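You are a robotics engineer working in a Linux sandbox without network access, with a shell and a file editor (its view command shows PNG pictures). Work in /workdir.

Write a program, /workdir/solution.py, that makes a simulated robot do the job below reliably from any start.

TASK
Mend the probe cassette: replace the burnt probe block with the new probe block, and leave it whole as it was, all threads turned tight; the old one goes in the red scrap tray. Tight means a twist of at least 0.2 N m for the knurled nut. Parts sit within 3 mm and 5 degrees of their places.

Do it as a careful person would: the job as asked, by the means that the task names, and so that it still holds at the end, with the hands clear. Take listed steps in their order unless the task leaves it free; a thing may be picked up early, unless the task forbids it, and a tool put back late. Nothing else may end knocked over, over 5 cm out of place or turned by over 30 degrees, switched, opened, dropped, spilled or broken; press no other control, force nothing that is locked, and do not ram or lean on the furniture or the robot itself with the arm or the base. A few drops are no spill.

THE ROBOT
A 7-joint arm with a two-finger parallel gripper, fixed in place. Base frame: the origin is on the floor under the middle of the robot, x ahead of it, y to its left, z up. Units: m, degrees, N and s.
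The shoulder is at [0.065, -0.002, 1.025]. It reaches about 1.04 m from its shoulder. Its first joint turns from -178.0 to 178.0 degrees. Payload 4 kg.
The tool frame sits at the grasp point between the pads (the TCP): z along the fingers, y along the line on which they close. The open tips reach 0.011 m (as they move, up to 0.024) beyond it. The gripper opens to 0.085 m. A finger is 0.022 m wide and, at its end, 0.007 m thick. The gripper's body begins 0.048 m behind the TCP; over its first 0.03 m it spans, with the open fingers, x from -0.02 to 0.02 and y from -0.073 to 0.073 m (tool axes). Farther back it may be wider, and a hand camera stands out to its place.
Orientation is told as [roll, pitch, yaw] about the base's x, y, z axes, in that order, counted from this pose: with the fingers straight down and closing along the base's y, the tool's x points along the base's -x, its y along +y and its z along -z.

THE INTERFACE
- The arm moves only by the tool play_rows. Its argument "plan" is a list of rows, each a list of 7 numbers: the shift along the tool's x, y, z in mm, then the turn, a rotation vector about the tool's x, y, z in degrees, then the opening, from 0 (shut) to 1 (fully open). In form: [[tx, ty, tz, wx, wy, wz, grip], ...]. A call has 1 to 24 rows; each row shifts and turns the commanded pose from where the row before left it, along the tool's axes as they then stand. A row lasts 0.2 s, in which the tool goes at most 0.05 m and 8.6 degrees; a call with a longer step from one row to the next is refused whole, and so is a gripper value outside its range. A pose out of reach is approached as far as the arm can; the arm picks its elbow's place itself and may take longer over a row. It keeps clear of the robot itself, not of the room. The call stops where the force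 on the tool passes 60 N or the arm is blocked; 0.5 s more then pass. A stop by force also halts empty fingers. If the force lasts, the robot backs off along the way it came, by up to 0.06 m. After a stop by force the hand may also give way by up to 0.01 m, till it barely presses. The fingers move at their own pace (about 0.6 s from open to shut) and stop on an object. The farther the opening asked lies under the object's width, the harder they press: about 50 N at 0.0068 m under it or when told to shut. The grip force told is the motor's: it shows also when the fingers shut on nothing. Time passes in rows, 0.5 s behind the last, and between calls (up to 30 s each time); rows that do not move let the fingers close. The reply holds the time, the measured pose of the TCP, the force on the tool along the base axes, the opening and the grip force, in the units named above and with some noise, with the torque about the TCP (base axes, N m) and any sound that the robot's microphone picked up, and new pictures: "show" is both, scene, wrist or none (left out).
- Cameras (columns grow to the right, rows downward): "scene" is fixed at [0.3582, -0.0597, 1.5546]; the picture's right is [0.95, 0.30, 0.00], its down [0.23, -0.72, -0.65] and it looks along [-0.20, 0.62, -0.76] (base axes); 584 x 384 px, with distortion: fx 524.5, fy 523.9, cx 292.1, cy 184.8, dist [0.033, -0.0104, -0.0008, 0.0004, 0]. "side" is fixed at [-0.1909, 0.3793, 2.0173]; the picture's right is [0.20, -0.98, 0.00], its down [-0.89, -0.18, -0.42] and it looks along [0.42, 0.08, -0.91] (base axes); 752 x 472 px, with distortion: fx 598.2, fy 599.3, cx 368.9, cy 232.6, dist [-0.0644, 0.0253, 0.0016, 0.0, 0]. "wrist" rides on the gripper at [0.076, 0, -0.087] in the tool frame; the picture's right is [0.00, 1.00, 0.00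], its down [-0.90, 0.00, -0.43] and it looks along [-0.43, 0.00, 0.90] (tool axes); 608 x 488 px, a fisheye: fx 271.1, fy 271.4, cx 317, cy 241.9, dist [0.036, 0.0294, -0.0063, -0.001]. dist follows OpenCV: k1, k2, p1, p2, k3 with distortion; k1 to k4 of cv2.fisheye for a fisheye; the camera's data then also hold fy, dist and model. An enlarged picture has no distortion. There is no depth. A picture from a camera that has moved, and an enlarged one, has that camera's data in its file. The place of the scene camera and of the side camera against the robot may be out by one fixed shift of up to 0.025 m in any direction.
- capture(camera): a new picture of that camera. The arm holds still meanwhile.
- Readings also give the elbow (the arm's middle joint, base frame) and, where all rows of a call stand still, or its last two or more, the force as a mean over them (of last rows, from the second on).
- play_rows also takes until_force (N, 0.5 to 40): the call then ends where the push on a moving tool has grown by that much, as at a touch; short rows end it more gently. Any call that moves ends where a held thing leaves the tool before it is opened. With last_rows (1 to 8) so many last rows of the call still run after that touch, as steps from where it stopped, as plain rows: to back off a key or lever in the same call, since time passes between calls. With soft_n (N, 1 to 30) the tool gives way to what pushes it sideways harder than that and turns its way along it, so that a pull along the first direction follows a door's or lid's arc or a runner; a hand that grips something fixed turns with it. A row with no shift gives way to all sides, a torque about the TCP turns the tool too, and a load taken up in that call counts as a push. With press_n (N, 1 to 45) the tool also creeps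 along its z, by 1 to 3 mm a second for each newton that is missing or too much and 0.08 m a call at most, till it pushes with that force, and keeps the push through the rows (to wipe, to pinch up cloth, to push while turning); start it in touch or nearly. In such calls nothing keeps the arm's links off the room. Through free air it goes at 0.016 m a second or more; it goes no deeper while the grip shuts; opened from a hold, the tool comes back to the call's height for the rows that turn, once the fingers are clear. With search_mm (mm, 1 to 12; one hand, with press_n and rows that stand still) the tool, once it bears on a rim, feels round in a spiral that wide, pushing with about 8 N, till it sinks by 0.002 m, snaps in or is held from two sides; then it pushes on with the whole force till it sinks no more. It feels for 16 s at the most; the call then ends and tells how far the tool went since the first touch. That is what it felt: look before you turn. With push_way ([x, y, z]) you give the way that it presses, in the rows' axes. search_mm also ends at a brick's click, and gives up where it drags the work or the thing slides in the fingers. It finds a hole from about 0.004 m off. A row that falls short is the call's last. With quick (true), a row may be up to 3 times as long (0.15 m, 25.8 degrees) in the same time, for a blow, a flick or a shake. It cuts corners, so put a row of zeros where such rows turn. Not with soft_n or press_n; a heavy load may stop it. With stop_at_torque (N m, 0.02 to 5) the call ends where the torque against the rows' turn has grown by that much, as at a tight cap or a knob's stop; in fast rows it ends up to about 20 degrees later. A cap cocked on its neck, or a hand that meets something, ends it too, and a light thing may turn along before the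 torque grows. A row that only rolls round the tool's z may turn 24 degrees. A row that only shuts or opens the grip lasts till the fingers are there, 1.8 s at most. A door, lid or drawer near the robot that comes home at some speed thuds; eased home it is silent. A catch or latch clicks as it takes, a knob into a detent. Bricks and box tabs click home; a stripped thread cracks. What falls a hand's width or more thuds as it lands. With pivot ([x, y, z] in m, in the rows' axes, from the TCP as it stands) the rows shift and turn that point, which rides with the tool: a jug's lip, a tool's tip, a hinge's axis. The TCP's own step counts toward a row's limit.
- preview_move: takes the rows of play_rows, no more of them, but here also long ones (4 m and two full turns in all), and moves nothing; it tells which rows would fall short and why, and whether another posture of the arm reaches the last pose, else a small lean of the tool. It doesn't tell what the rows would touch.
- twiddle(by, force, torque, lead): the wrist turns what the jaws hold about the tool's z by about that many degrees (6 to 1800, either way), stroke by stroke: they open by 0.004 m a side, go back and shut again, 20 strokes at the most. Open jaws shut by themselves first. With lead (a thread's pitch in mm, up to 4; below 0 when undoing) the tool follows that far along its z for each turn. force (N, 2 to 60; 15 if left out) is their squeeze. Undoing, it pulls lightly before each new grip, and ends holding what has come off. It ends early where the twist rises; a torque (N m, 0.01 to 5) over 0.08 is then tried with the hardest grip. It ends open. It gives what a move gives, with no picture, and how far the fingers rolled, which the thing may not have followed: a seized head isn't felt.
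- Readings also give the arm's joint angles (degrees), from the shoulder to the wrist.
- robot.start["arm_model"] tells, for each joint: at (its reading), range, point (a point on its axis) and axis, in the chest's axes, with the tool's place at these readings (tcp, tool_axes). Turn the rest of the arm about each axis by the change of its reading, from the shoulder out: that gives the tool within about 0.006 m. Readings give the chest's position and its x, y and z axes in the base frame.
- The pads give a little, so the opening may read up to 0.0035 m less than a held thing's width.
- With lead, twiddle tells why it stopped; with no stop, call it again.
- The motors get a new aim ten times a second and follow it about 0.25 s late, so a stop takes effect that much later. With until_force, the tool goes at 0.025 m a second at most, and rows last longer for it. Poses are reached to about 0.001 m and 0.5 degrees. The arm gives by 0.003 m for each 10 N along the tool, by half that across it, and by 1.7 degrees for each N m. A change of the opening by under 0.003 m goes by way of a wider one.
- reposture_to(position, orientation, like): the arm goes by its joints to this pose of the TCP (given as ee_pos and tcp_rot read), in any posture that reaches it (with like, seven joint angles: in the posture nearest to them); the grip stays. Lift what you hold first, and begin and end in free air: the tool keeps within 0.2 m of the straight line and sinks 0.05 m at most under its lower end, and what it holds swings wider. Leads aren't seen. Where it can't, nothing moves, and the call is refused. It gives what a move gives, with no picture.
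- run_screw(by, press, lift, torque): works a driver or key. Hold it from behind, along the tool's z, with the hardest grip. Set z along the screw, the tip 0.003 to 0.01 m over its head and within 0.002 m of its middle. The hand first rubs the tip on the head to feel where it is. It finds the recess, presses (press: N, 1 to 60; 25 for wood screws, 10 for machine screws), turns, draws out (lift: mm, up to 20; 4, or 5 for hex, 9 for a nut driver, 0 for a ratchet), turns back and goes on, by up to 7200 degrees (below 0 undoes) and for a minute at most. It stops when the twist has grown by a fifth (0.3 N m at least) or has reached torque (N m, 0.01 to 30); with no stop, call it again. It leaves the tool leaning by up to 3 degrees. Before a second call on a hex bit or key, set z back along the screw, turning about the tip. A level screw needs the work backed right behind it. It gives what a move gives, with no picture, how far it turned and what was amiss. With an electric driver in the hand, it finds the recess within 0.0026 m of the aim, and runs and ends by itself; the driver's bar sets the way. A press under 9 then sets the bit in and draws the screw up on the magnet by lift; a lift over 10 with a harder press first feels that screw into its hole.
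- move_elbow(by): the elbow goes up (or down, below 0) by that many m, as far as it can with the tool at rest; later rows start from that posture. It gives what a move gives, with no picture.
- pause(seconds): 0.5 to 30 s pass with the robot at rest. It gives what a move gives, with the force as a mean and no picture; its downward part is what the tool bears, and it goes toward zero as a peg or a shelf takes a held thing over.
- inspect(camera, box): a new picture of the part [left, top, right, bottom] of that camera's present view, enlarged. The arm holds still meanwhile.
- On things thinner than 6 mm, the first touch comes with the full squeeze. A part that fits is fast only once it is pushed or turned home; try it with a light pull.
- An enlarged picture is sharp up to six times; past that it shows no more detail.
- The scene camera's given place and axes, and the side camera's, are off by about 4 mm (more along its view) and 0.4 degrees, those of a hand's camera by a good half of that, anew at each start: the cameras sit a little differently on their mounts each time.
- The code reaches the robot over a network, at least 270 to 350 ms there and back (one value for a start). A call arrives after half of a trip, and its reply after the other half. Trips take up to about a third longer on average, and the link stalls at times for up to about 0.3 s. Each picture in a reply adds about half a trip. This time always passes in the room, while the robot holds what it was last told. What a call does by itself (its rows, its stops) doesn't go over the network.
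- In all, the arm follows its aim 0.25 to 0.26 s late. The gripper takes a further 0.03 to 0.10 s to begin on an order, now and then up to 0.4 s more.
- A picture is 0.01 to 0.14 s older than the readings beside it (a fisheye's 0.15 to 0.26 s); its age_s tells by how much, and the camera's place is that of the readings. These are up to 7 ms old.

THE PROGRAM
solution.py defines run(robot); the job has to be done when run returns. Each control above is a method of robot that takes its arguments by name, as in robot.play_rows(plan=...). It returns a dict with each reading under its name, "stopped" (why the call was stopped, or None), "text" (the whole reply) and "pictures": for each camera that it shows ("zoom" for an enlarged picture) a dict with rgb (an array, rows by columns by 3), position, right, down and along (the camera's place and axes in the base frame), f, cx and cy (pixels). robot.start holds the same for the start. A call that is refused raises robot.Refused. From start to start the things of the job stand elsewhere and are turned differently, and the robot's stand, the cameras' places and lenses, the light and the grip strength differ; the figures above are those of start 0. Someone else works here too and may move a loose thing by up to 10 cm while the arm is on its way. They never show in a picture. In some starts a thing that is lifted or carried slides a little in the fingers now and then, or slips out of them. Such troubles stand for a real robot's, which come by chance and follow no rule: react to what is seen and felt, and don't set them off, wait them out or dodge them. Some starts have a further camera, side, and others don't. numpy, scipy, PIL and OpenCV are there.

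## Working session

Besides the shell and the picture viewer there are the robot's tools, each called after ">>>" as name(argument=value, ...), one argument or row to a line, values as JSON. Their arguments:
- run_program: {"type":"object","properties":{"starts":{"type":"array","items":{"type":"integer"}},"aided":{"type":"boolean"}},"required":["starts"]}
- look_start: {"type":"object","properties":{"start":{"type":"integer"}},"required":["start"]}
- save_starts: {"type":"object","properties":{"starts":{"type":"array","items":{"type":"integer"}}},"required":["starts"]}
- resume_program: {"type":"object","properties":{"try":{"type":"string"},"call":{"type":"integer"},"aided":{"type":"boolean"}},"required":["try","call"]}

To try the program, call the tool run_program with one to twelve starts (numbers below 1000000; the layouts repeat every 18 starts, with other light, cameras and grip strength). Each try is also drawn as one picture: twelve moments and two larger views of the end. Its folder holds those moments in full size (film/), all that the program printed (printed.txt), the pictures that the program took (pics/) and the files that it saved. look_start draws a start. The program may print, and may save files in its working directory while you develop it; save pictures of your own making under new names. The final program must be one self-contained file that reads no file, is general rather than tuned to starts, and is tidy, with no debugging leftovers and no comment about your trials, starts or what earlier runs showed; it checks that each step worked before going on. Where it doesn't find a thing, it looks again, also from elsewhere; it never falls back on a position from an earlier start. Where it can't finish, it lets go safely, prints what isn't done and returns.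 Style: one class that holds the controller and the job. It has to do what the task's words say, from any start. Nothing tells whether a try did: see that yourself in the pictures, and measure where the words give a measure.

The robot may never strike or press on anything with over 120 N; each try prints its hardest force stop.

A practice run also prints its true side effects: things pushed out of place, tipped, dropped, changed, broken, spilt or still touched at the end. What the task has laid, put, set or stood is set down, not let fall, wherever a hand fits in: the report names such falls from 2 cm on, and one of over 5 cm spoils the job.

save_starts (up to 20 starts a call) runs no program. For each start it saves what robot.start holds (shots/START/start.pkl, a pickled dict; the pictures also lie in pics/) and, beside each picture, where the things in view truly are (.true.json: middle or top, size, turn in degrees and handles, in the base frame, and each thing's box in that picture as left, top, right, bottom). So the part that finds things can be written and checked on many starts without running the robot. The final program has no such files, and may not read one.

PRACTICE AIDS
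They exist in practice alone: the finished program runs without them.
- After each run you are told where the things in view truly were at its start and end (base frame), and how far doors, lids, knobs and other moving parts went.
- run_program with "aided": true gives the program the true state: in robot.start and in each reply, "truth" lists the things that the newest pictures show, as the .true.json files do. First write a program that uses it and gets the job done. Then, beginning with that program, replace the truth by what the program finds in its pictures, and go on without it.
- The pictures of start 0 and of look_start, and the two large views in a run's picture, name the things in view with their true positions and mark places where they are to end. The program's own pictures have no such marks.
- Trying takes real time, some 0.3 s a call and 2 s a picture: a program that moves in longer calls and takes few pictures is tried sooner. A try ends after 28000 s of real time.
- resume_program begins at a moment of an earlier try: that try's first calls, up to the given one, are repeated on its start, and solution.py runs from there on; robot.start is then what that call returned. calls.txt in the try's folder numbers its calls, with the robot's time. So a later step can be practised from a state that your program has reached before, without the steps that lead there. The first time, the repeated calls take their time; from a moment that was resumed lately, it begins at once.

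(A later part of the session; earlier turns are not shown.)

```bash
cd /workdir/dev && sed -n 481,1000p p2.py
```

```text
                    continue
            else:
                self.go(station)
            view = self.capture()
            self.chart(view)
            for place in self.leads(view, part):
                if self.identify(part, place, 0.4 * part.body.radius + 0.008, attitudes):
                    return
            if part.last is not None:
                place = np.array([*apply(part.last, part.body.centre)[:2], self.bench + 0.025])
                if self.identify(part, place, 0.04, attitudes):
                    return
        raise RuntimeError(f"the {part.name} is not to be found")

    # ------------------------------------------------------------ the chart of the bench

    def cell_of(self, points):
        cells = np.rint((points - self.corner)[..., :2] / self.CELL).astype(int).clip(0, self.CELLS - 1)
        return cells[..., 0], cells[..., 1]

    def cell_places(self, stride=1):
        index = np.arange(0, self.CELLS, stride)
        return self.corner + np.stack(np.meshgrid(index, index, [0], indexing="ij"), -1)[:, :, 0] * self.CELL

    def chart(self, view):
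        """Notes where bare bench shows (1) and where something unknown does (-1)."""
        places, eye = self.cell_places(), view.T[:3, 3]
        pixels = project(view, places).reshape(self.CELLS, self.CELLS, 2)
        known = cv2.dilate(np.uint8(cover(view, self.in_sight())), np.ones((7, 7)))
        bare = cv2.medianBlur(np.uint8(colours(view, self.cast)["bench"]), 5)
        seen = (in_picture(view, pixels) & (sample(known, pixels) == 0)
                & (np.linalg.norm(pixels - view.K[:2, 2], axis=2) < 0.46 * view.rgb.shape[1])
                & (np.linalg.norm(places - eye, axis=2) < 1.7 * (eye[2] - self.bench)))
        self.ground[seen] = np.where(sample(bare, pixels) > 0.5, 1, -1)[seen]
        self.ground[self.footprints()] = 0
        inner, outer = (cv2.distanceTransform(np.uint8(mask), cv2.DIST_L2, 5) for mask in (self.ground < 0, self.ground >= 0))
        self.clutter = (inner - outer) * self.CELL

    def footprints(self, but=None):
        mask = np.zeros(self.ground.shape, np.uint8)
        for body, T in self.standing(but):
            cells = np.stack(self.cell_of(apply(T, body.corners))[::-1], 1).astype(np.int32)
            cv2.fillConvexPoly(mask, cv2.convexHull(cells), 1)
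        return mask > 0

    def free_places(self, part, attitude):
        """Poses on bare bench where the part can be set down with room around it, best first."""
        room = cv2.distanceTransform(np.uint8((self.ground > 0) & ~self.footprints(part)), cv2.DIST_L2, 5) * self.CELL
        body, places = part.body, self.cell_places(4).reshape(-1, 3)
        if body.radius < 0.05:
            yaws, room = range(0, 360, 30), room[self.cell_of(places)] - body.radius
        else:
            yaws = [bearing(self.base.at[:, 0])]
            outline = apply(flat((0, 0, 0), yaws[0]), body.frame[::3])
            room = room[self.cell_of(places[:, None] + outline)].min(1)
        out = np.linalg.norm((places - self.shoulder)[:, :2], axis=1)
        cost = (np.linalg.norm(places - part.last[:3, 3], axis=1) + 4 * (0.045 - room).clip(0)
                + 2 * (out - self.arm_length + 0.14).clip(0) + 2 * (0.4 - out).clip(0))
        best = [i for i in np.argsort(cost) if room[i] > 0.02][:16]
        return [(cost[i] * 20, resting(body, flat((0, 0, 0), yaw) @ attitude, places[i], self.bench))
                for i in best for yaw in yaws]

    # ------------------------------------------------------------ planning

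    def strain(self, T):
        """What speaks against a tool pose: lean, twist, stretch, and the hand over unknown things,
        which are taken to rise steeply from their borders."""
        corners = apply(T, np.vstack([WRIST.corners, fingers(0.05).corners]))
        intrusion = (2 * self.clutter[self.cell_of(corners)] - corners[:, 2] + self.bench).max()
        return ((180 - tilt_of(T)) / 10 + (self.twist(T) / 120) ** 2
                + max(0, self.stretch(T) + 0.035) * 100 + max(0, intrusion + 0.04) * 100)

    def opening_for(self, part, at, grip):
        """How wide the fingers can open round the part at this pose; None if the hand does not fit."""
        T = at @ grip.tool
        if not (self.reaches(T) and self.reaches(raised(self.over(T, [(part.body, at)]), 0.01))):
            return None
        if min(heights(body, T).min() for body in (fingers(grip.width), WRIST)) < self.bench + MM:
            return None
        near = [(body, B) for body, B in self.standing(part)
                if np.linalg.norm(apply(B, body.centre) - T[:3, 3]) < body.radius + 0.15]
        for opening in (grip.width + 0.014, grip.width + 0.008):
            if all(gap_between(hand, T, *other) > 1.2 * MM
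                   for hand in (fingers(opening), fingers(grip.width), WRIST) for other in near):
                return opening
        return None

    def aims(self, part, where):
        """Sets of (cost, pose) to which the part may be taken, each with the lean allowed there: first
        those that end the errand, then places on the bench, from which it can be gripped anew."""
        if where == SEAT:
            seat = self.base.at @ part.seat
            yield SEAT, 21, [(0, T) for T in (twins(part, seat) if part.body.radius < 0.05 else [seat])]
        if where == SCRAP:
            yield SCRAP, 35, [(np.hypot(x, y) / 15, self.tray.at @ flat(np.array([x, y, TRAY_FLOOR]) * MM, yaw))
                              for x, y in itertools.product((0, -20, 20), repeat=2) for yaw in range(0, 360, 30)]
        for attitude in RESTS if part.body.radius < 0.05 else [UPRIGHT]:
            yield ASIDE, 61, self.free_places(part, attitude)

    def best_aim(self, part, grip, lean, goals):
        if goals and 180 - tilt_of(goals[0][1] @ grip.tool) < lean:
            goals = [(cost, T) for cost, T in goals if self.reaches(T @ grip.tool)]
            for _, goal in sorted(goals, key=lambda entry: entry[0] + self.strain(entry[1] @ grip.tool))[:30]:
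                opening = self.opening_for(part, goal, grip)
                if opening:
                    return goal, opening
        return None

    def choose_grip(self, part, where):
        """The best grip with which the part can be both taken and brought on its way."""
        steep = 5 if self.on_stud(part) else 61
        grips = [grip for grip in part.grips
                 if 180 - tilt_of(part.at @ grip.tool) < steep and abs((part.at @ grip.tool)[2, 1]) < 0.6]
        grips.sort(key=lambda grip: grip.cost + self.strain(part.at @ grip.tool) + 5 * abs((part.at @ grip.tool)[2, 1]))
        openings = functools.lru_cache(None)(lambda index: self.opening_for(part, part.at, grips[index]))
        for _, lean, goals in self.aims(part, where):
            for index, grip in enumerate(grips):
                if goals and 180 - tilt_of(goals[0][1] @ grip.tool) < lean and openings(index):
                    if self.best_aim(part, grip, lean, goals):
                        return grip, openings(index)
        raise RuntimeError(f"the {part.name} cannot be gripped where it lies")

    def choose_goal(self, part, where):
        grip = Record(tool=inverse(self.hold), width=self.opening)
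        for kind, lean, goals in self.aims(part, where):
            aim = self.best_aim(part, grip, lean, goals)
            if aim:
                return kind, *aim
        raise RuntimeError(f"there is no place for the {part.name}")

    def on_stud(self, part):
        """The height in mm at which a nut sits on its stud; 0 if it does not."""
        if part.body is not NUT or part.at is None or tilt_of(part.at) > 8:
            return 0
        offset = apply(inverse(self.base.at @ part.seat), part.at[:3, 3]) / MM
        return THREAD_START + offset[2] if np.hypot(*offset[:2]) < 3 and -10 < offset[2] < 3 else 0

    def lies(self, part, where):
        """Whether the part was last seen where it should be."""
        if part.at is None or tilt_of(part.at) > 5:
            return False
        if where == ASIDE:
            return part.at[2, 3] < self.bench + 2 * MM and gap_between(part.body, part.at, BASE, self.base.at) > 0.01
        if where == SCRAP:
            inside = apply(inverse(self.tray.at), apply(part.at, part.body.corners)) / MM
            return np.abs(inside[:, :2]).max() < TRAY_INSIDE / 2 + 3 and inside[:, 2].min() < TRAY_FLOOR + 4
        if part.body is NUT:
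            return self.on_stud(part) > 0
        return any(np.all(np.array(apart(T, self.base.at @ part.seat)) < (2.5 * MM, 4)) for T in twins(part, part.at))

    # ------------------------------------------------------------ handling

    def bring(self, part, where):
        """Takes the part there, however often it has to be found or gripped anew."""
        for _ in range(12):
            if part.at is None:
                self.seek(part)
            if where == SCRAP and self.tray.at is None:
                self.seek(self.tray)
            if self.lies(part, where):
                return
            if self.pick(part, where):
                self.put(part, where)
        raise RuntimeError(f"the {part.name} does not get {where}")

    def above(self, part, at, T, margin):
        """The tool pose drawn back, square to the line of the fingers, till they clear the part's top."""
        up = UP - T[:3, 1] * T[2, 1]
        lift = heights(part.body, at).max() + margin - heights(fingers(self.NUT_WIDTH), T).min()
        return pose(up / up[2] * lift) @ T

    def enclose(self, part, T, opening):
        """Lowers the open fingers round the part. Tells whether nothing was in the way."""
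        self.order = opening
        ready = self.above(part, part.at, T, 4 * MM)
        self.move(ready, rest=1)
        self.align(ready, 0.6 * MM)
        self.shift(T[:3, 3] - self.tool[:3, 3], 3 * MM, until_force=4)
        if apart(self.tool, T)[0] > 3 * MM:
            self.move(ready)
            return False
        self.align(T, 0.5 * MM)
        return True

    def pick(self, part, where):
        """Looks at the part from just above, grips it and lifts it. Tells whether it is in the hand."""
        grip, opening = self.choose_grip(part, where)
        believed = part.at
        self.go(self.over(self.above(part, believed, believed @ grip.tool, 0.025)))
        self.chart(self.capture())
        if not self.measure(part):
            return False
        at = part.at = min(twins(part, part.at), key=lambda T: apart(T, believed)[1])
        if np.any(np.array(apart(at, believed)) > (6 * MM, 16 if self.on_stud(part) else 6)):
            return False
        if self.on_stud(part):
            return self.unscrew(part)
        if not self.enclose(part, at @ grip.tool, opening):
            return False
        self.set_fingers(grip.width - 0.01)
        if -3.5 * MM < self.opening - grip.width < 2.5 * MM:
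            self.held, self.hold, part.at = part, inverse(self.tool) @ at, None
            height = self.tool[2, 3]
            if self.shift(UP * (part.rise + 4 * MM), 3 * MM, until_force=12) or not self.held:
                return self.held is part
            self.lower(self.tool[2, 3] - height, 2 * MM, 12)
        self.let_go(part, at, opening)
        return False

    def let_go(self, part, at, opening):
        """Opens the fingers, draws them back, and looks how the part lies."""
        self.held, part.at, part.last = None, at, at
        self.set_fingers(opening)
        clear = self.above(part, at, self.tool, 4 * MM)
        self.move(clear)
        self.order = STROKE
        self.move(self.over(self.above(part, at, clear, 0.025)))
        self.measure(part)

    def see_load(self):
        """Measures how the held part sits between the fingers. Tells whether that worked."""
        part = self.held
        view = part and self.look(apply(self.tool @ self.hold, part.body.centre), part.body.radius + 0.012)
        if not self.held:
            return False
        pads = np.array([0, 0, tip_reach(self.opening) - 6 * MM])
        guesses = [self.tool @ pose((0, 0, slide * MM)) @ turned(self.hold, pads, (0, pitch, 0))
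                   for slide in (0, -5, 5, 10) for pitch in (0, -5, 5, -11, 11, -18, 18, -27, 27, -38, 38)]
        found = self.recognise(view, part, guesses, 0.012, HELD, self.tool, tries=6)
        if found is not None:
            self.hold = inverse(self.tool) @ found
        return found is not None

    def put(self, part, where):
        """Carries the held part to its goal, or to a place on the bench, and sets it down by feel."""
        self.see_load()
        for attempt in range(6):
            if not self.held:
                return
            kind, goal, opening = self.choose_goal(part, where if attempt < 4 else ASIDE)
            mouth = raised(goal, {SEAT: part.rise, SCRAP: (TRAY_RIM + 6) * MM, ASIDE: 0.01}[kind])
            before, T = self.hold, mouth @ inverse(self.hold)
            if not (self.travel(self.over(T)) and self.tray_stays(kind) and self.lower(self.tool[2, 3] - T[2, 3], 5 * MM)):
                self.see_load()
                continue
            seen = self.see_load()
            if not self.held or np.any(np.array(apart(before, self.hold)) > (3 * MM, 4)) or (kind == SEAT and not seen):
                continue
            self.align(mouth @ inverse(self.hold), (0.35 if kind == SEAT else 2) * MM)
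            if self.set_down(goal, kind):
                return self.let_go(part, self.tool @ self.hold, opening)
            if self.held:
                self.shift(UP * max(0, mouth[2, 3] - (self.tool @ self.hold)[2, 3]), 3 * MM, until_force=15)
                if kind == ASIDE:
                    self.ground[self.cell_of(apply(goal, part.body.frame))] = -1
        if self.held:
            raise RuntimeError(f"the {part.name} cannot be set down")

    def tray_stays(self, kind):
        """Before something goes into the tray: tells whether the tray still is where it was."""
        if kind != SCRAP:
            return True
        believed = self.tray.at
        if not self.measure(self.tray):
            self.seek(self.tray)
            return False
        return apart(believed, self.tray.at)[0] < 5 * MM

    def set_down(self, goal, kind):
        """Lowers the held part till it bears. Tells whether it then stands at the goal's height."""
        def short():
            return (self.tool @ self.hold)[2, 3] - goal[2, 3]

        self.lower(short() + 5 * MM, (1.2 if kind == SEAT else 2) * MM)
        if self.held and kind == SEAT and short() > 2 * MM:
            self.play([], rest=4, press_n=5, search_mm=2, push_way=(-self.tool[2, :3]).tolist())
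        return bool(self.held) and short() < (2 if kind == SEAT else 4) * MM

    # ------------------------------------------------------------ threads

    def roll(self, angle, opening, lead=0.0, **options):
        """Sets the fingers, then turns them about the tool's axis: clockwise from above for angles
        over zero, following a thread of this lead."""
        count = int(np.ceil(abs(angle) / 24))
        steps = [np.zeros(6)] * (opening != self.order) + [np.array([0, 0, lead / 360, 0, 0, 1]) * angle / max(count, 1)] * count
        self.order = opening
        return self.play(steps, rest=1, **options)

    def over_stud(self, nut, way):
        """Lowers the fingers round a nut on its stud, at two flats and wound back for a turn this way."""
        axis = (self.base.at @ nut.seat)[:2, 3]
        nut.at = flat([*axis, self.bench + self.on_stud(nut) * MM], bearing(nut.at[:, 0]))
        start = min((T @ nut.grips[18].tool for T in twins(nut, nut.at)), key=lambda T: abs(self.twist(T) - way * self.SWING / 2))
        self.go(self.over(self.above(nut, nut.at, start, 0.01)))
        return start if self.enclose(nut, start, self.NUT_OPEN) else None

    def stroke(self, start, way, squeeze, **options):
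        """One stroke on a nut: back to the start with open fingers, grip, turn."""
        self.roll(self.twist(self.tool) - self.twist(start), self.NUT_OPEN)
        self.align(start, 0.8 * MM)
        return self.roll(way * self.SWING, self.NUT_WIDTH - squeeze * MM, PITCH, **options)

    def unscrew(self, nut):
        """Undoes a nut till a light pull lifts it off. Tells whether it is in the hand."""
        lead = PITCH * self.SWING / 360
        due = max(1, round((THREAD_START - self.on_stud(nut)) / lead))
        start = self.over_stud(nut, -1)
        if start is None:
            return False
        hold = inverse(start) @ nut.at
        for count in range(due + 6):
            self.stroke(raised(start, min(count, due) * lead * MM), -1, 10 if count == 0 or count + 1 >= due else 4)
            if count + 1 >= due and self.opening > self.order + 3 * MM:
                height = self.tool[2, 3]
                self.held, self.hold, nut.at = nut, hold, None
                if self.shift(UP * (nut.rise + 2 * MM), 2 * MM, until_force=6) or not self.held:
                    return self.held is nut
                self.held = None
                self.shift(UP * (height - self.tool[2, 3]))
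        self.let_go(nut, self.tool @ hold, self.NUT_OPEN)
        return False

    def screw_down(self, nut):
        """Runs a nut down its stud and tightens it. Tells whether the twist was reached."""
        lead = PITCH * self.SWING / 360
        due = max(0, round((self.on_stud(nut) - NUT_SEAT) / lead))
        start = self.over_stud(nut, 1)
        if start is None:
            return False
        for count in range(due + 3):
            options = {"press_n": 3} if count == 0 and due > 6 else {"stop_at_torque": 0.12}
            if not self.stroke(raised(start, -min(count, due) * lead * MM), 1, 4, **options):
                break
        twist = self.tighten()
        print(f"nut turned to {twist:.2f} N m")
        self.let_go(nut, flat([*nut.at[:2, 3], self.bench + NUT_SEAT * MM], heading_and_lean(self.tool)[0]), self.NUT_OPEN)
        return twist > self.LEAST_TIGHT

    def tighten(self):
        """Turns the nut on in small steps, with the hardest grip. Returns the twist reached."""
        self.roll(-30 * ((self.SWING / 2 - self.twist(self.tool)) // 30), self.NUT_OPEN)
        self.align(hand_pose([*self.tool[:2, 3], self.tool[2, 3]], heading_and_lean(self.tool)[0]), 0.8 * MM)
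        twists, most = [0.0, 0.0], 0.0
        while most < self.TIGHT and self.twist(self.tool) > -self.SWING / 2 and len(twists) < 45:
            self.roll(8 if most < 0.15 else 3, 0.0, PITCH)
            twists.append(self.reading["ft_torque"][2])
            most = max(most, float(np.median(twists[-3:])))
        return most


def run(robot):
    Mender(robot).work()
```

```bash
cd /workdir/dev && cat dbg.py build.sh v2.py mont.py; ls ../runs/011_start8 | head -100
```

```text
# ======== development only ========
import time as _time, pickle as _pickle, traceback as _tb
np.set_printoptions(suppress=True, linewidth=200, precision=2)
_S = Record(n=0, me=None, truth={}, calls=0)
def _p(T, ref=None):
    if T is None: return 'None'
    return f"[{T[0,3]*1000:.1f} {T[1,3]*1000:.1f} {T[2,3]*1000:.1f}] yaw {bearing(T[:,0]):.1f} tilt {tilt_of(T):.1f}"
def _h(H):
    T = inverse(H); return f"tcp-in-part {T[:3,3]*1000} z {T[:3,2]*57.3} y {T[:3,1]*57.3}"
def _log(*a): print(f"{_S.me.reading['clock'] if _S.me else 0:7.1f} #{_S.calls}", *a)
def _overlay(v, items, others, text):
    im = np.ascontiguousarray(v.rgb[..., ::-1].clip(0, 255).astype(np.uint8))
    for body, T in items:
        if T is not None:
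            for p in visible_edges(v, body, T, others)[1]: cv2.circle(im, tuple(np.round(p * 16).astype(int)), 14, (255, 0, 255), -1, cv2.LINE_AA, 4)
    cv2.putText(im, text, (4, 18), 0, 0.6, (0, 255, 0), 2)
    _S.n += 1; cv2.imwrite(f'ov_{_S.n:03d}.jpg', im); return _S.n
def _wrap(name, after=None, before=None):
    f = getattr(Mender, name)
    def g(self, *a, **k):
        if before: before(self, *a, **k)
        t = _time.process_time(); r = f(self, *a, **k)
        if after: after(self, r, _time.process_time() - t, *a, **k)
        return r
    setattr(Mender, name, g)
def _play(self, r, t, steps, rest=0, **k):
    d = self.reading
    if d['stopped'] or k or max(map(abs, d['force'])) > 6:
        _log('   play', len(steps), k, 'tcp', np.array(d['ee_pos']) * 1000, 'F', d['force'], 'Tz', d['ft_torque'][2], 'w', d['gripper_width'], d['grip_force'], 'STOP ' + d['stopped'][:150] if d['stopped'] else '', ('sound ' + str(d.get('sound'))) if d.get('sound') else '')
def _note(self, r, t, reply):
    _S.me = self
    extra = [l for l in reply['text'].split('\n') if any(w in l.lower() for w in ('sound', 'heard', 'thud', 'crack', 'click'))]
    if extra: _log('   SOUND', extra)
def _truth(name):
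    return ' | '.join(f"{np.array(t['centre'])*1000} {t['yaw']} {t.get('tilt')}" for t in _S.truth if 'centre' in t and t['name'].split()[-2:] == name.split()[-2:] and (name.startswith('old') or t['name'] == name or 'tray' in name)) if _S.truth else ''
def _rec(self, r, t, view, part, guesses, reach, *a, **k):
    others = self.in_sight(part); T = r
    if T is None:
        c = slide_to_edges(view, part.body, guesses, others, reach)
        T = fit_edges(view, part.body, c[0], others, FREE)[0] if c else guesses[0]
    s = fit_edges(view, part.body, T, others, (.01,) * 6, widths=(1,))[1]; c = colour_share(view, colours(view, self.cast)[part.colour], part.body, T, others)
    n = _overlay(view, [(part.body, T)], others, f"{_S.n+1} {part.name} {'ok' if r is not None else 'NO'} {s:.2f} {c:.2f}")
    _log(f"  see ov{n} {part.name} {'ok' if r is not None else 'NO'} s {s:.2f} c {c:.2f} n {len(guesses)} {t:.1f}s", _p(T), 'centre', apply(T, part.body.centre) * 1000, 'TRUE ' + _truth(part.name) if _S.truth else '')
    if SAVE_VIEWS or r is None:
        _pickle.dump(dict(view=Record(**{**vars(view), 'rgb': view.rgb.astype(np.float16)}), name=part.name, guess=guesses[len(guesses) // 2], found=r, opening=self.opening, cast=self.cast, bench=self.bench, things=[(q.name, q.at) for q in self.things], hold=self.hold, held=self.held and self.held.name), open(f'v_{n:03d}.pkl', 'wb'))
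def _whole(self, r, t, guess, reach):
    T = guess if r[0] is None else r[0]; s = fit_edges(r[1], WHOLE, T, self.in_sight(), (.01,) * 6, widths=(1,))[1]
    _log('  whole ov', _overlay(r[1], [(WHOLE, T)], self.in_sight(), 'whole'), f'{s:.2f}', _p(r[0]))
def _chart(self, r, t, view):
    im = np.uint8(self.ground.astype(int) * 100 + 120); im[self.footprints()] = 60
    cv2.imwrite('chart.png', np.hstack([cv2.resize(im, (488, 488), interpolation=0)[..., None].repeat(3, 2), np.uint8(view.rgb[..., ::-1].clip(0, 255))]))
SAVE_VIEWS = False
_wrap('play', _play); _wrap('note', _note); _wrap('recognise', _rec); _wrap('see_whole', _whole); _wrap('chart', _chart)
_wrap('calibrate', lambda s, r, t: _log('CAL cassette', _p(s.base.at), 'mount', (s.mount - CAMERA_MOUNT)[:3, 3] * 1000, turn_of(inverse(CAMERA_MOUNT) @ s.mount)))
_wrap('examine_cassette', lambda s, r, t: _log('EXAM cassette', _p(s.base.at), s.burnt.seat[0, 3]))
_wrap('choose_grip', lambda s, r, t, p, w: _log(f'GRIP {p.name} -> {w}: w {r[0].width*1000:.0f} open {r[1]*1000:.0f} cost {r[0].cost:.2f} lean {180 - tilt_of(p.at @ r[0].tool):.0f} twist {s.twist(p.at @ r[0].tool):.0f} strain {s.strain(p.at @ r[0].tool):.1f} {t:.1f}s'))
_wrap('choose_goal', lambda s, r, t, p, w: _log(f'GOAL {p.name} {r[0]}', _p(r[1]), 'rel', apply(inverse(s.base.at), r[1][:3, 3])[:2] * 1000, f'lean {180 - tilt_of(r[1] @ inverse(s.hold)):.0f} twist {s.twist(r[1] @ inverse(s.hold)):.0f} strain {s.strain(r[1] @ inverse(s.hold)):.1f} {t:.1f}s'))
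_wrap('see_load', lambda s, r, t: s.held and _log('  load', r, _h(s.hold)))
_wrap('set_down', lambda s, r, t, goal, kind: _log('  set_down', r, kind, 'off', apply(inverse(goal), (s.tool @ s.hold)[:3, 3]) * 1000))
_wrap('seek', before=lambda s, p: _log('SEEK', p.name))
_wrap('pick', lambda s, r, t, p, w: _log('  pick', r, 'width', s.opening, s.reading['grip_force']))
_wrap('stroke', lambda s, r, t, start, way, sq, **k: k or _log('  stroke', (s.tool - start)[:3, 3] * 1000, 'F', s.reading['force'], 'w', s.opening, s.reading['grip_force'], 'J', s.reading['joint angles']))
_wrap('roll', lambda s, r, t, angle, opening, *a, **k: opening == 0 and _log('  tight', angle, s.reading['ft_torque'][2], s.opening, s.reading['grip_force']))
_wrap('align', lambda s, r, t, goal, within=0.35 * MM: (apart(s.tool, goal)[0] > within or apart(s.tool, goal)[1] > 0.6) and _log('   align left', (goal - s.tool)[:3, 3] * 1000, round(apart(s.tool, goal)[1], 2)))
class _Robot:
    def __init__(s, r): s._r = r; s.start = r.start; s.Refused = r.Refused
    def __getattr__(s, n):
        f = getattr(s._r, n)
        def g(**k):
            _S.calls += 1; r = f(**k)
            if r.get('pictures') and 'truth' in r: _S.truth = r['truth']
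            return r
        return g
_run = run
def run(robot):
    t = _time.time()
    try: _run(_Robot(robot))
    except Exception: print(_tb.format_exc())
    _log('END real', round(_time.time() - t))
#!/bin/bash
cd /workdir
if [ "$1" = final ]; then cat dev/p1.py dev/p2.py > solution.py; else cat dev/p1.py dev/p2.py dev/dbg.py $@ > solution.py; fi
python -c "import solution" && wc -l solution.py; rm -rf __pycache__
import pickle, sys, json, glob, time
sys.path.insert(0, '/workdir/dev')
from p1 import *
np.set_printoptions(suppress=True, linewidth=200, precision=2)
def load(f):
    d = pickle.load(open(f, 'rb')); p = list(d['pictures'].values())[0]; v = view_of(p); v.raw = p['rgb']; v.told = v.T
    v.tool = v.told @ inverse(CAMERA_MOUNT); v.opening = d['arm']['gripper_width'] if 'arm' in d else 0.085
    return v
def overlay(v, items, others=(), k=1):
    im = cv2.resize(np.ascontiguousarray(v.rgb[..., ::-1].astype(np.uint8)), None, fx=k, fy=k, interpolation=cv2.INTER_CUBIC)
    for body, T in items:
        for p in visible_edges(v, body, T, others)[1]: cv2.circle(im, tuple(np.round(((p + 0.5) * k - 0.5) * 16).astype(int)), 14, (255, 0, 255), -1, cv2.LINE_AA, 4)
    return im
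def tile(ims, cols):
    H = max(i.shape[0] for i in ims); W = max(i.shape[1] for i in ims)
    ims = [np.pad(i, ((0, H - i.shape[0]), (0, W - i.shape[1]), (0, 0))) for i in ims]
    while len(ims) % cols: ims.append(np.zeros_like(ims[0]))
    return np.vstack([np.hstack(ims[i:i + cols]) for i in range(0, len(ims), cols)])
PAL = dict(bench=(255, 120, 0), dark=(60, 60, 60), pale=(255, 255, 255), red=(0, 0, 255), brown=(20, 80, 150), gold=(0, 220, 255))
def paint(v, cast):
    im = np.zeros(v.rgb.shape, np.uint8); im[:] = (0, 90, 0)
    for k, m in colours(v, cast).items(): im[m] = PAL[k]
    return im
import sys, cv2, numpy as np, pickle
def load(f):
    if f.endswith('.pkl'):
        d = pickle.load(open(f, 'rb')); return list(d['pictures'].values())[0]['rgb'][..., ::-1]
    return cv2.imread(f)
out, cols, W = sys.argv[1], int(sys.argv[2]), int(sys.argv[3])
ims = [load(f) for f in sys.argv[4:]]
ims = [cv2.resize(i, (W, int(i.shape[0] * W / i.shape[1])), interpolation=cv2.INTER_AREA) for i in ims]
H = max(i.shape[0] for i in ims)
ims = [np.pad(i, ((0, H - i.shape[0]), (0, 0), (0, 0))) for i in ims]
while len(ims) % cols: ims.append(np.zeros_like(ims[0]))
cv2.imwrite(out, np.vstack([np.hstack(ims[i:i + cols]) for i in range(0, len(ims), cols)]))
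calls.txt
chart.png
film
film.png
ov_001.jpg
ov_002.jpg
ov_003.jpg
ov_004.jpg
ov_005.jpg
ov_006.jpg
ov_007.jpg
ov_008.jpg
ov_009.jpg
ov_010.jpg
ov_011.jpg
ov_012.jpg
ov_013.jpg
ov_014.jpg
ov_015.jpg
ov_016.jpg
ov_017.jpg
ov_018.jpg
ov_019.jpg
ov_020.jpg
ov_021.jpg
ov_022.jpg
ov_023.jpg
ov_024.jpg
ov_025.jpg
ov_026.jpg
ov_027.jpg
ov_028.jpg
ov_029.jpg
ov_030.jpg
ov_031.jpg
ov_032.jpg
ov_033.jpg
ov_034.jpg
ov_035.jpg
ov_036.jpg
ov_037.jpg
ov_038.jpg
ov_039.jpg
ov_040.jpg
pics
printed.txt
solution.py
v_010.pkl
v_011.pkl
v_012.pkl
v_014.pkl
v_015.pkl
v_016.pkl
v_018.pkl
v_019.pkl
v_020.pkl
v_022.pkl
v_023.pkl
v_024.pkl
v_028.pkl
v_029.pkl
v_031.pkl
v_036.pkl
v_037.pkl
```

```bash
cd /workdir/runs/011_start8 && cut -c1-230 printed.txt | grep -v "stroke\|align left" | head -120; python ../../dev/mont.py /tmp/m.png 4 420 ov_008.jpg ov_009.jpg ov_010.jpg ov_013.jpg ov_017.jpg ov_027.jpg ov_028.jpg ov_029.jpg ov_030.jpg ov_035.jpg ov_036.jpg ov_040.jpg
```

```text
    6.6 #4   whole ov 1 0.96 [488.2 259.7 739.2] yaw 90.1 tilt 1.0
   13.6 #7   whole ov 2 0.90 [488.0 261.0 739.1] yaw 90.0 tilt 0.5
   18.3 #10   whole ov 3 0.96 [488.0 261.5 740.0] yaw 90.0 tilt 0.7
   24.7 #13   whole ov 4 0.97 [487.3 259.6 739.1] yaw 90.1 tilt 0.9
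   30.6 #16   whole ov 5 0.95 [488.8 259.0 739.1] yaw 90.0 tilt 0.5
   35.1 #19   whole ov 6 0.97 [488.9 258.8 738.5] yaw 90.0 tilt 0.9
   39.9 #22   whole ov 7 0.94 [488.4 258.6 740.0] yaw 90.1 tilt 0.4
   39.9 #22 CAL cassette [488.0 259.9 740.1] yaw 89.9 tilt 0.0 mount [ 2.48  1.43 -0.55] [-0.28 -0.12  0.1 ]
   39.9 #22 SEEK scrap tray
   46.3 #26   see ov8 scrap tray ok s 0.89 c 0.96 n 30 0.5s [577.6 50.8 741.0] yaw 90.0 tilt 0.2 centre [577.57  50.77 753.27] TRUE [578.  50. 752.] -90.0 0
   46.3 #26 SEEK new probe block
   46.3 #28   see ov9 new probe block ok s 0.96 c 0.91 n 144 0.6s [444.1 411.8 766.5] yaw 128.1 tilt 179.9 centre [444.08 411.8  745.03] TRUE [443. 413. 761.] -52.0 0
done: find the cassette, the new block and the tray
   46.3 #28 GRIP knurled nut -> aside: w 25 open 39 cost 0.00 lean 0 twist 6 strain 0.0 0.1s
   53.0 #32   see ov10 knurled nut NO s 0.88 c 0.26 n 11 0.2s [488.1 186.2 789.2] yaw 74.6 tilt 4.3 centre [487.6  185.74 798.18] TRUE [488. 334. 799.] -90.0 0 | [488. 186. 799.] -90.0 0
   53.0 #32   pick False width 0.0849 0.0
   53.0 #32 SEEK knurled nut
   57.8 #36   see ov11 knurled nut NO s 0.09 c 0.37 n 104 0.8s [187.0 525.6 753.9] yaw -66.5 tilt 96.6 centre [189.18 516.91 752.83] TRUE [488. 334. 799.] -90.0 0 | [488. 186. 799.] -90.0 0
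   57.8 #37   see ov12 knurled nut NO s 0.31 c 0.36 n 104 0.5s [65.8 507.6 754.2] yaw 146.7 tilt 97.8 centre [ 70.74 515.04 752.96] TRUE [488. 334. 799.] -90.0 0 | [488. 186. 799.] -90.0 0
   57.8 #38   see ov13 knurled nut ok s 0.95 c 0.76 n 416 1.3s [487.7 185.7 787.5] yaw 15.0 tilt 2.1 centre [487.44 185.59 796.47] TRUE [488. 334. 799.] -90.0 0 | [488. 186. 799.] -90.0 0
   57.8 #38 GRIP knurled nut -> aside: w 25 open 39 cost 0.00 lean 2 twist -9 strain 0.2 0.0s
   66.5 #42   see ov14 knurled nut NO s 0.90 c 0.34 n 11 0.1s [488.0 186.3 789.1] yaw 74.3 tilt 3.8 centre [487.57 185.9  798.04] TRUE [488. 334. 799.] -90.0 0 | [488. 186. 799.] -90.0 0
   66.5 #42   pick False width 0.0849 0.1
   66.5 #42 SEEK knurled nut
   71.1 #46   see ov15 knurled nut NO s 0.10 c 0.36 n 104 0.6s [191.1 522.9 753.8] yaw -76.2 tilt 97.0 centre [193.32 514.24 752.68] TRUE [488. 334. 799.] -90.0 0 | [488. 186. 799.] -90.0 0
   71.1 #47   see ov16 knurled nut NO s 0.10 c 0.36 n 104 0.7s [111.1 523.6 753.3] yaw -73.4 tilt 97.1 centre [113.41 514.93 752.17] TRUE [488. 334. 799.] -90.0 0 | [488. 186. 799.] -90.0 0
   71.1 #48   see ov17 knurled nut ok s 0.95 c 0.75 n 416 1.2s [487.7 185.7 787.4] yaw 14.5 tilt 2.1 centre [487.39 185.54 796.44] TRUE [488. 334. 799.] -90.0 0 | [488. 186. 799.] -90.0 0
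   71.1 #48 GRIP knurled nut -> aside: w 25 open 39 cost 0.00 lean 2 twist -9 strain 0.2 0.0s
   79.5 #52   see ov18 knurled nut NO s 0.91 c 0.30 n 11 0.2s [487.8 186.3 788.9] yaw 74.3 tilt 3.8 centre [487.32 185.94 797.9 ] TRUE [488. 334. 799.] -90.0 0 | [488. 186. 799.] -90.0 0
   79.5 #52   pick False width 0.0849 0.1
   79.5 #52 SEEK knurled nut
   84.3 #56   see ov19 knurled nut NO s 0.09 c 0.36 n 104 0.5s [171.7 522.9 754.3] yaw -76.7 tilt 97.6 centre [174.16 514.36 753.07] TRUE [488. 334. 799.] -90.0 0 | [488. 186. 799.] -90.0 0
   84.3 #57   see ov20 knurled nut NO s 0.41 c 0.22 n 104 0.5s [64.8 521.8 753.1] yaw -32.3 tilt 91.4 centre [ 60.03 514.24 752.89] TRUE [488. 334. 799.] -90.0 0 | [488. 186. 799.] -90.0 0
   84.3 #58   see ov21 knurled nut ok s 0.95 c 0.84 n 416 1.3s [487.9 185.6 787.5] yaw 15.0 tilt 2.2 centre [487.59 185.49 796.52] TRUE [488. 334. 799.] -90.0 0 | [488. 186. 799.] -90.0 0
   84.3 #58 GRIP knurled nut -> aside: w 25 open 39 cost 0.00 lean 2 twist -9 strain 0.2 0.0s
   92.5 #62   see ov22 knurled nut NO s 0.89 c 0.32 n 11 0.2s [487.9 186.3 789.2] yaw 74.5 tilt 3.8 centre [487.49 185.88 798.21] TRUE [488. 334. 799.] -90.0 0 | [488. 186. 799.] -90.0 0
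   92.5 #62   pick False width 0.0849 0.1
   92.5 #62 SEEK knurled nut
   97.2 #66   see ov23 knurled nut NO s 0.11 c 0.36 n 104 0.7s [193.4 523.0 753.5] yaw -57.1 tilt 95.9 centre [194.48 514.13 752.62] TRUE [488. 334. 799.] -90.0 0 | [488. 186. 799.] -90.0 0
   97.2 #67   see ov24 knurled nut NO s 0.24 c 0.35 n 104 0.7s [69.7 503.7 753.1] yaw 55.6 tilt 92.5 centre [ 73.89 511.65 752.7 ] TRUE [488. 334. 799.] -90.0 0 | [488. 186. 799.] -90.0 0
   97.2 #68   see ov25 knurled nut ok s 0.94 c 0.69 n 416 1.3s [488.1 185.9 787.6] yaw 14.6 tilt 2.2 centre [487.78 185.76 796.57] TRUE [488. 334. 799.] -90.0 0 | [488. 186. 799.] -90.0 0
   97.2 #68 GRIP knurled nut -> aside: w 25 open 39 cost 0.00 lean 2 twist -9 strain 0.2 0.1s
  106.0 #72   see ov26 knurled nut ok s 0.91 c 0.34 n 11 0.2s [488.1 186.4 789.1] yaw 74.3 tilt 3.9 centre [487.61 185.97 798.04] TRUE [488. 334. 799.] -90.0 0 | [488. 186. 799.] -90.0 0
  115.4 #75    play 6 {'until_force': 4} tcp [488.1 185.3 816.9] F [-1.2, -0.4, 0.4] Tz 0.0 w 0.0367 0.1  
  229.7 #113    play 8 {'until_force': 6} tcp [487.4 185.9 839.8] F [0.6, 0.4, -0.8] Tz -0.01 w 0.0251 45.4  
  229.7 #113   pick True width 0.0251 45.4
  231.1 #115   see ov27 knurled nut ok s 0.90 c 0.90 n 44 0.2s [487.6 185.6 811.0] yaw -46.9 tilt 1.1 centre [487.55 185.74 820.01] TRUE [488. 334. 799.] -90.0 0 | [488. 186. 820.] 28.0 0
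  231.1 #115   load True tcp-in-part [ 0.06 -0.17 28.39] z [ -1.04   0.47 -57.29] y [-1.09 57.29  0.49]
  231.1 #115 GOAL knurled nut aside [592.0 171.9 740.1] yaw -150.0 tilt 0.0 rel [ -87.84 -104.13] lean 1 twist 13 strain 0.1 0.0s
  239.8 #117    play 14 {'until_force': 4} tcp [592.6 172.  777.9] F [-0.4, 0.4, -0.2] Tz -0.01 w 0.0251 45.5  
  241.2 #119   see ov28 knurled nut NO s 0.88 c 0.13 n 44 0.3s [592.6 171.7 749.5] yaw -149.9 tilt 0.4 centre [592.6  171.69 758.55] TRUE [488. 334. 799.] -90.0 0 | [593. 172. 758.] -75.0 1
  241.2 #119   load False tcp-in-part [ 0.06 -0.17 28.39] z [ -1.04   0.47 -57.29] y [-1.09 57.29  0.49]
  244.5 #120    play 8 {'until_force': 4} tcp [592.7 171.3 768.6] F [0.0, -0.4, 0.5] Tz -0.01 w 0.0251 45.8 STOP stopped in row 8: the force on the tool changed by as much as was asked; the commanded pose now lies on the row's lin
  244.5 #120   set_down True aside off [-0.19  1.05  0.14]
  249.4 #125   see ov29 knurled nut NO s 0.96 c 0.25 n 11 0.1s [593.2 171.7 740.5] yaw -150.1 tilt 0.3 centre [593.23 171.68 749.5 ] TRUE [488. 334. 799.] -90.0 0 | [593. 172. 749.] -75.0 0
  249.4 #125 SEEK knurled nut
  253.8 #129   see ov30 knurled nut ok s 0.93 c 0.82 n 416 1.1s [592.5 171.8 738.2] yaw 0.3 tilt 1.1 centre [592.42 171.61 747.17] TRUE [488. 334. 799.] -90.0 0 | [593. 172. 749.] -75.0 0
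done: take the first nut off
  253.8 #129 GRIP knurled nut -> aside: w 25 open 39 cost 0.00 lean 0 twist -8 strain 0.0 0.0s
  260.0 #133   see ov31 knurled nut NO s 0.86 c 0.19 n 11 0.1s [488.3 334.2 789.4] yaw 74.6 tilt 4.1 centre [487.83 333.78 798.4 ] TRUE [488. 334. 799.] -90.0 0 | [593. 172. 749.] -75.0 0
  260.0 #133   pick False width 0.0852 0.1
  260.0 #133 SEEK knurled nut
  264.7 #137   see ov32 knurled nut ok s 0.89 c 0.86 n 416 1.2s [487.7 333.7 785.7] yaw 14.9 tilt 2.0 centre [487.41 333.56 794.65] TRUE [488. 334. 799.] -90.0 0 | [593. 172. 749.] -75.0 0
  264.7 #137 GRIP knurled nut -> aside: w 25 open 39 cost 0.60 lean 2 twist -24 strain 0.2 0.1s
  270.4 #141   see ov33 knurled nut ok s 0.91 c 0.35 n 11 0.1s [487.6 333.4 788.4] yaw 105.2 tilt 2.2 centre [487.33 333.59 797.39] TRUE [488. 334. 799.] -90.0 0 | [593. 172. 749.] -75.0 0
  279.0 #144    play 6 {'until_force': 4} tcp [486.9 334.2 817. ] F [-0.2, -0.1, 1.0] Tz 0.02 w 0.0364 0.1  
  411.8 #190    play 8 {'until_force': 6} tcp [487.9 334.5 838.5] F [0.4, -0.2, -0.7] Tz 0.0 w 0.0251 44.9  
  411.8 #190   pick True width 0.0251 44.9
  413.2 #192   see ov34 knurled nut ok s 0.95 c 0.80 n 44 0.3s [488.4 334.4 809.9] yaw -15.4 tilt 0.3 centre [488.4  334.38 818.87] TRUE [488. 334. 819.] -90.0 1 | [593. 172. 749.] -75.0 0
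  413.2 #192   load True tcp-in-part [-0.52 -0.   28.33] z [ -0.2   -0.12 -57.3 ] y [-0.64 57.3  -0.12]
  413.2 #192 GOAL knurled nut aside [368.0 331.9 740.1] yaw -120.0 tilt 0.0 rel [ 71.82 120.11] lean 0 twist 13 strain 0.0 0.0s
  421.8 #194    play 13 {'until_force': 4} tcp [367.2 333.4 778.5] F [-0.4, 0.9, -1.4] Tz 0.01 w 0.0251 45.3  
  423.2 #196   see ov35 knurled nut ok s 0.90 c 0.67 n 44 0.4s [367.5 332.9 750.8] yaw -120.1 tilt 0.7 centre [367.4  332.78 759.84] TRUE [367. 333. 759.] 165.0 1 | [593. 172. 749.] -75.0 0
  423.2 #196   load True tcp-in-part [-0.54 -0.02 27.96] z [  0.44  -0.17 -57.3 ] y [-0.68 57.3  -0.17]
  427.7 #198    play 8 {'until_force': 4} tcp [369.1 331.6 768.3] F [0.3, -0.3, 1.0] Tz -0.02 w 0.0251 45.3 STOP stopped in row 8: the force on the tool changed by as much as was asked; the commanded pose now lies on the row's lin
  427.7 #198   set_down True aside off [0.36 1.1  0.27]
  432.8 #203   see ov36 knurled nut NO s 0.93 c 0.08 n 11 0.2s [368.9 331.6 740.5] yaw -119.9 tilt 1.3 centre [368.92 331.43 749.46] TRUE [369. 331. 749.] 165.0 0 | [593. 172. 749.] -75.0 0
  432.8 #203 SEEK knurled nut
  437.3 #207   see ov37 knurled nut NO s 0.10 c 0.40 n 104 0.7s [99.5 638.7 755.2] yaw -73.0 tilt 98.5 centre [102.66 630.38 753.84] TRUE [369. 331. 749.] 165.0 0 | [593. 172. 749.] -75.0 0
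  437.3 #208   see ov38 knurled nut ok s 0.98 c 0.78 n 416 1.3s [368.4 331.0 736.4] yaw 29.8 tilt 0.9 centre [368.27 330.95 745.36] TRUE [369. 331. 749.] 165.0 0 | [593. 172. 749.] -75.0 0
done: take the second nut off
  437.3 #208 GRIP guide plate -> aside: w 52 open 66 cost 0.00 lean 0 twist 58 strain 0.2 0.1s
  445.0 #212   see ov39 guide plate ok s 0.96 c 0.82 n 11 0.3s [487.6 259.9 785.8] yaw 89.9 tilt 0.3 centre [487.61 259.94 792.82] TRUE [488. 260. 793.] -90.0 0
  453.9 #218    play 7 {'until_force': 4} tcp [487.8 260.8 808.9] F [1.0, -0.5, -0.4] Tz 0.0 w 0.0664 0.1  
  458.8 #221    play 9 {'until_force': 12} tcp [486.9 259.9 833.2] F [0.8, -0.4, -1.3] Tz -0.02 w 0.0518 47.6  
  458.8 #221   pick True width 0.0518 47.6
  460.2 #223   see ov40 guide plate ok s 0.97 c 0.83 n 44 0.5s [486.8 259.3 812.7] yaw 89.9 tilt 0.2 centre [486.8  259.31 819.69] TRUE [487. 259. 820.] -90.0 0
  460.2 #223   load True tcp-in-part [ 0.43 -0.   21.61] z [ -0.19  -0.5  -57.3 ] y [ -0.09 -57.3    0.5 ]
Stopped: there is no place for the guide plate. Not done: take the guide plate off; take the retainer plate off; tell the burnt block; put the burnt block in the tray; seat the new block; put the retainer plate back; put the guide
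  463.9 #224    play 24 {'until_force': 4} tcp [486.8 259.8 807.8] F [-0.4, -0.4, 0.9] Tz -0.01 w 0.0518 48.1 STOP stopped in row 9: the force on the tool changed by as much as was asked; the commanded pose now lies on the row's l
  467.6 #227 END real 360
```

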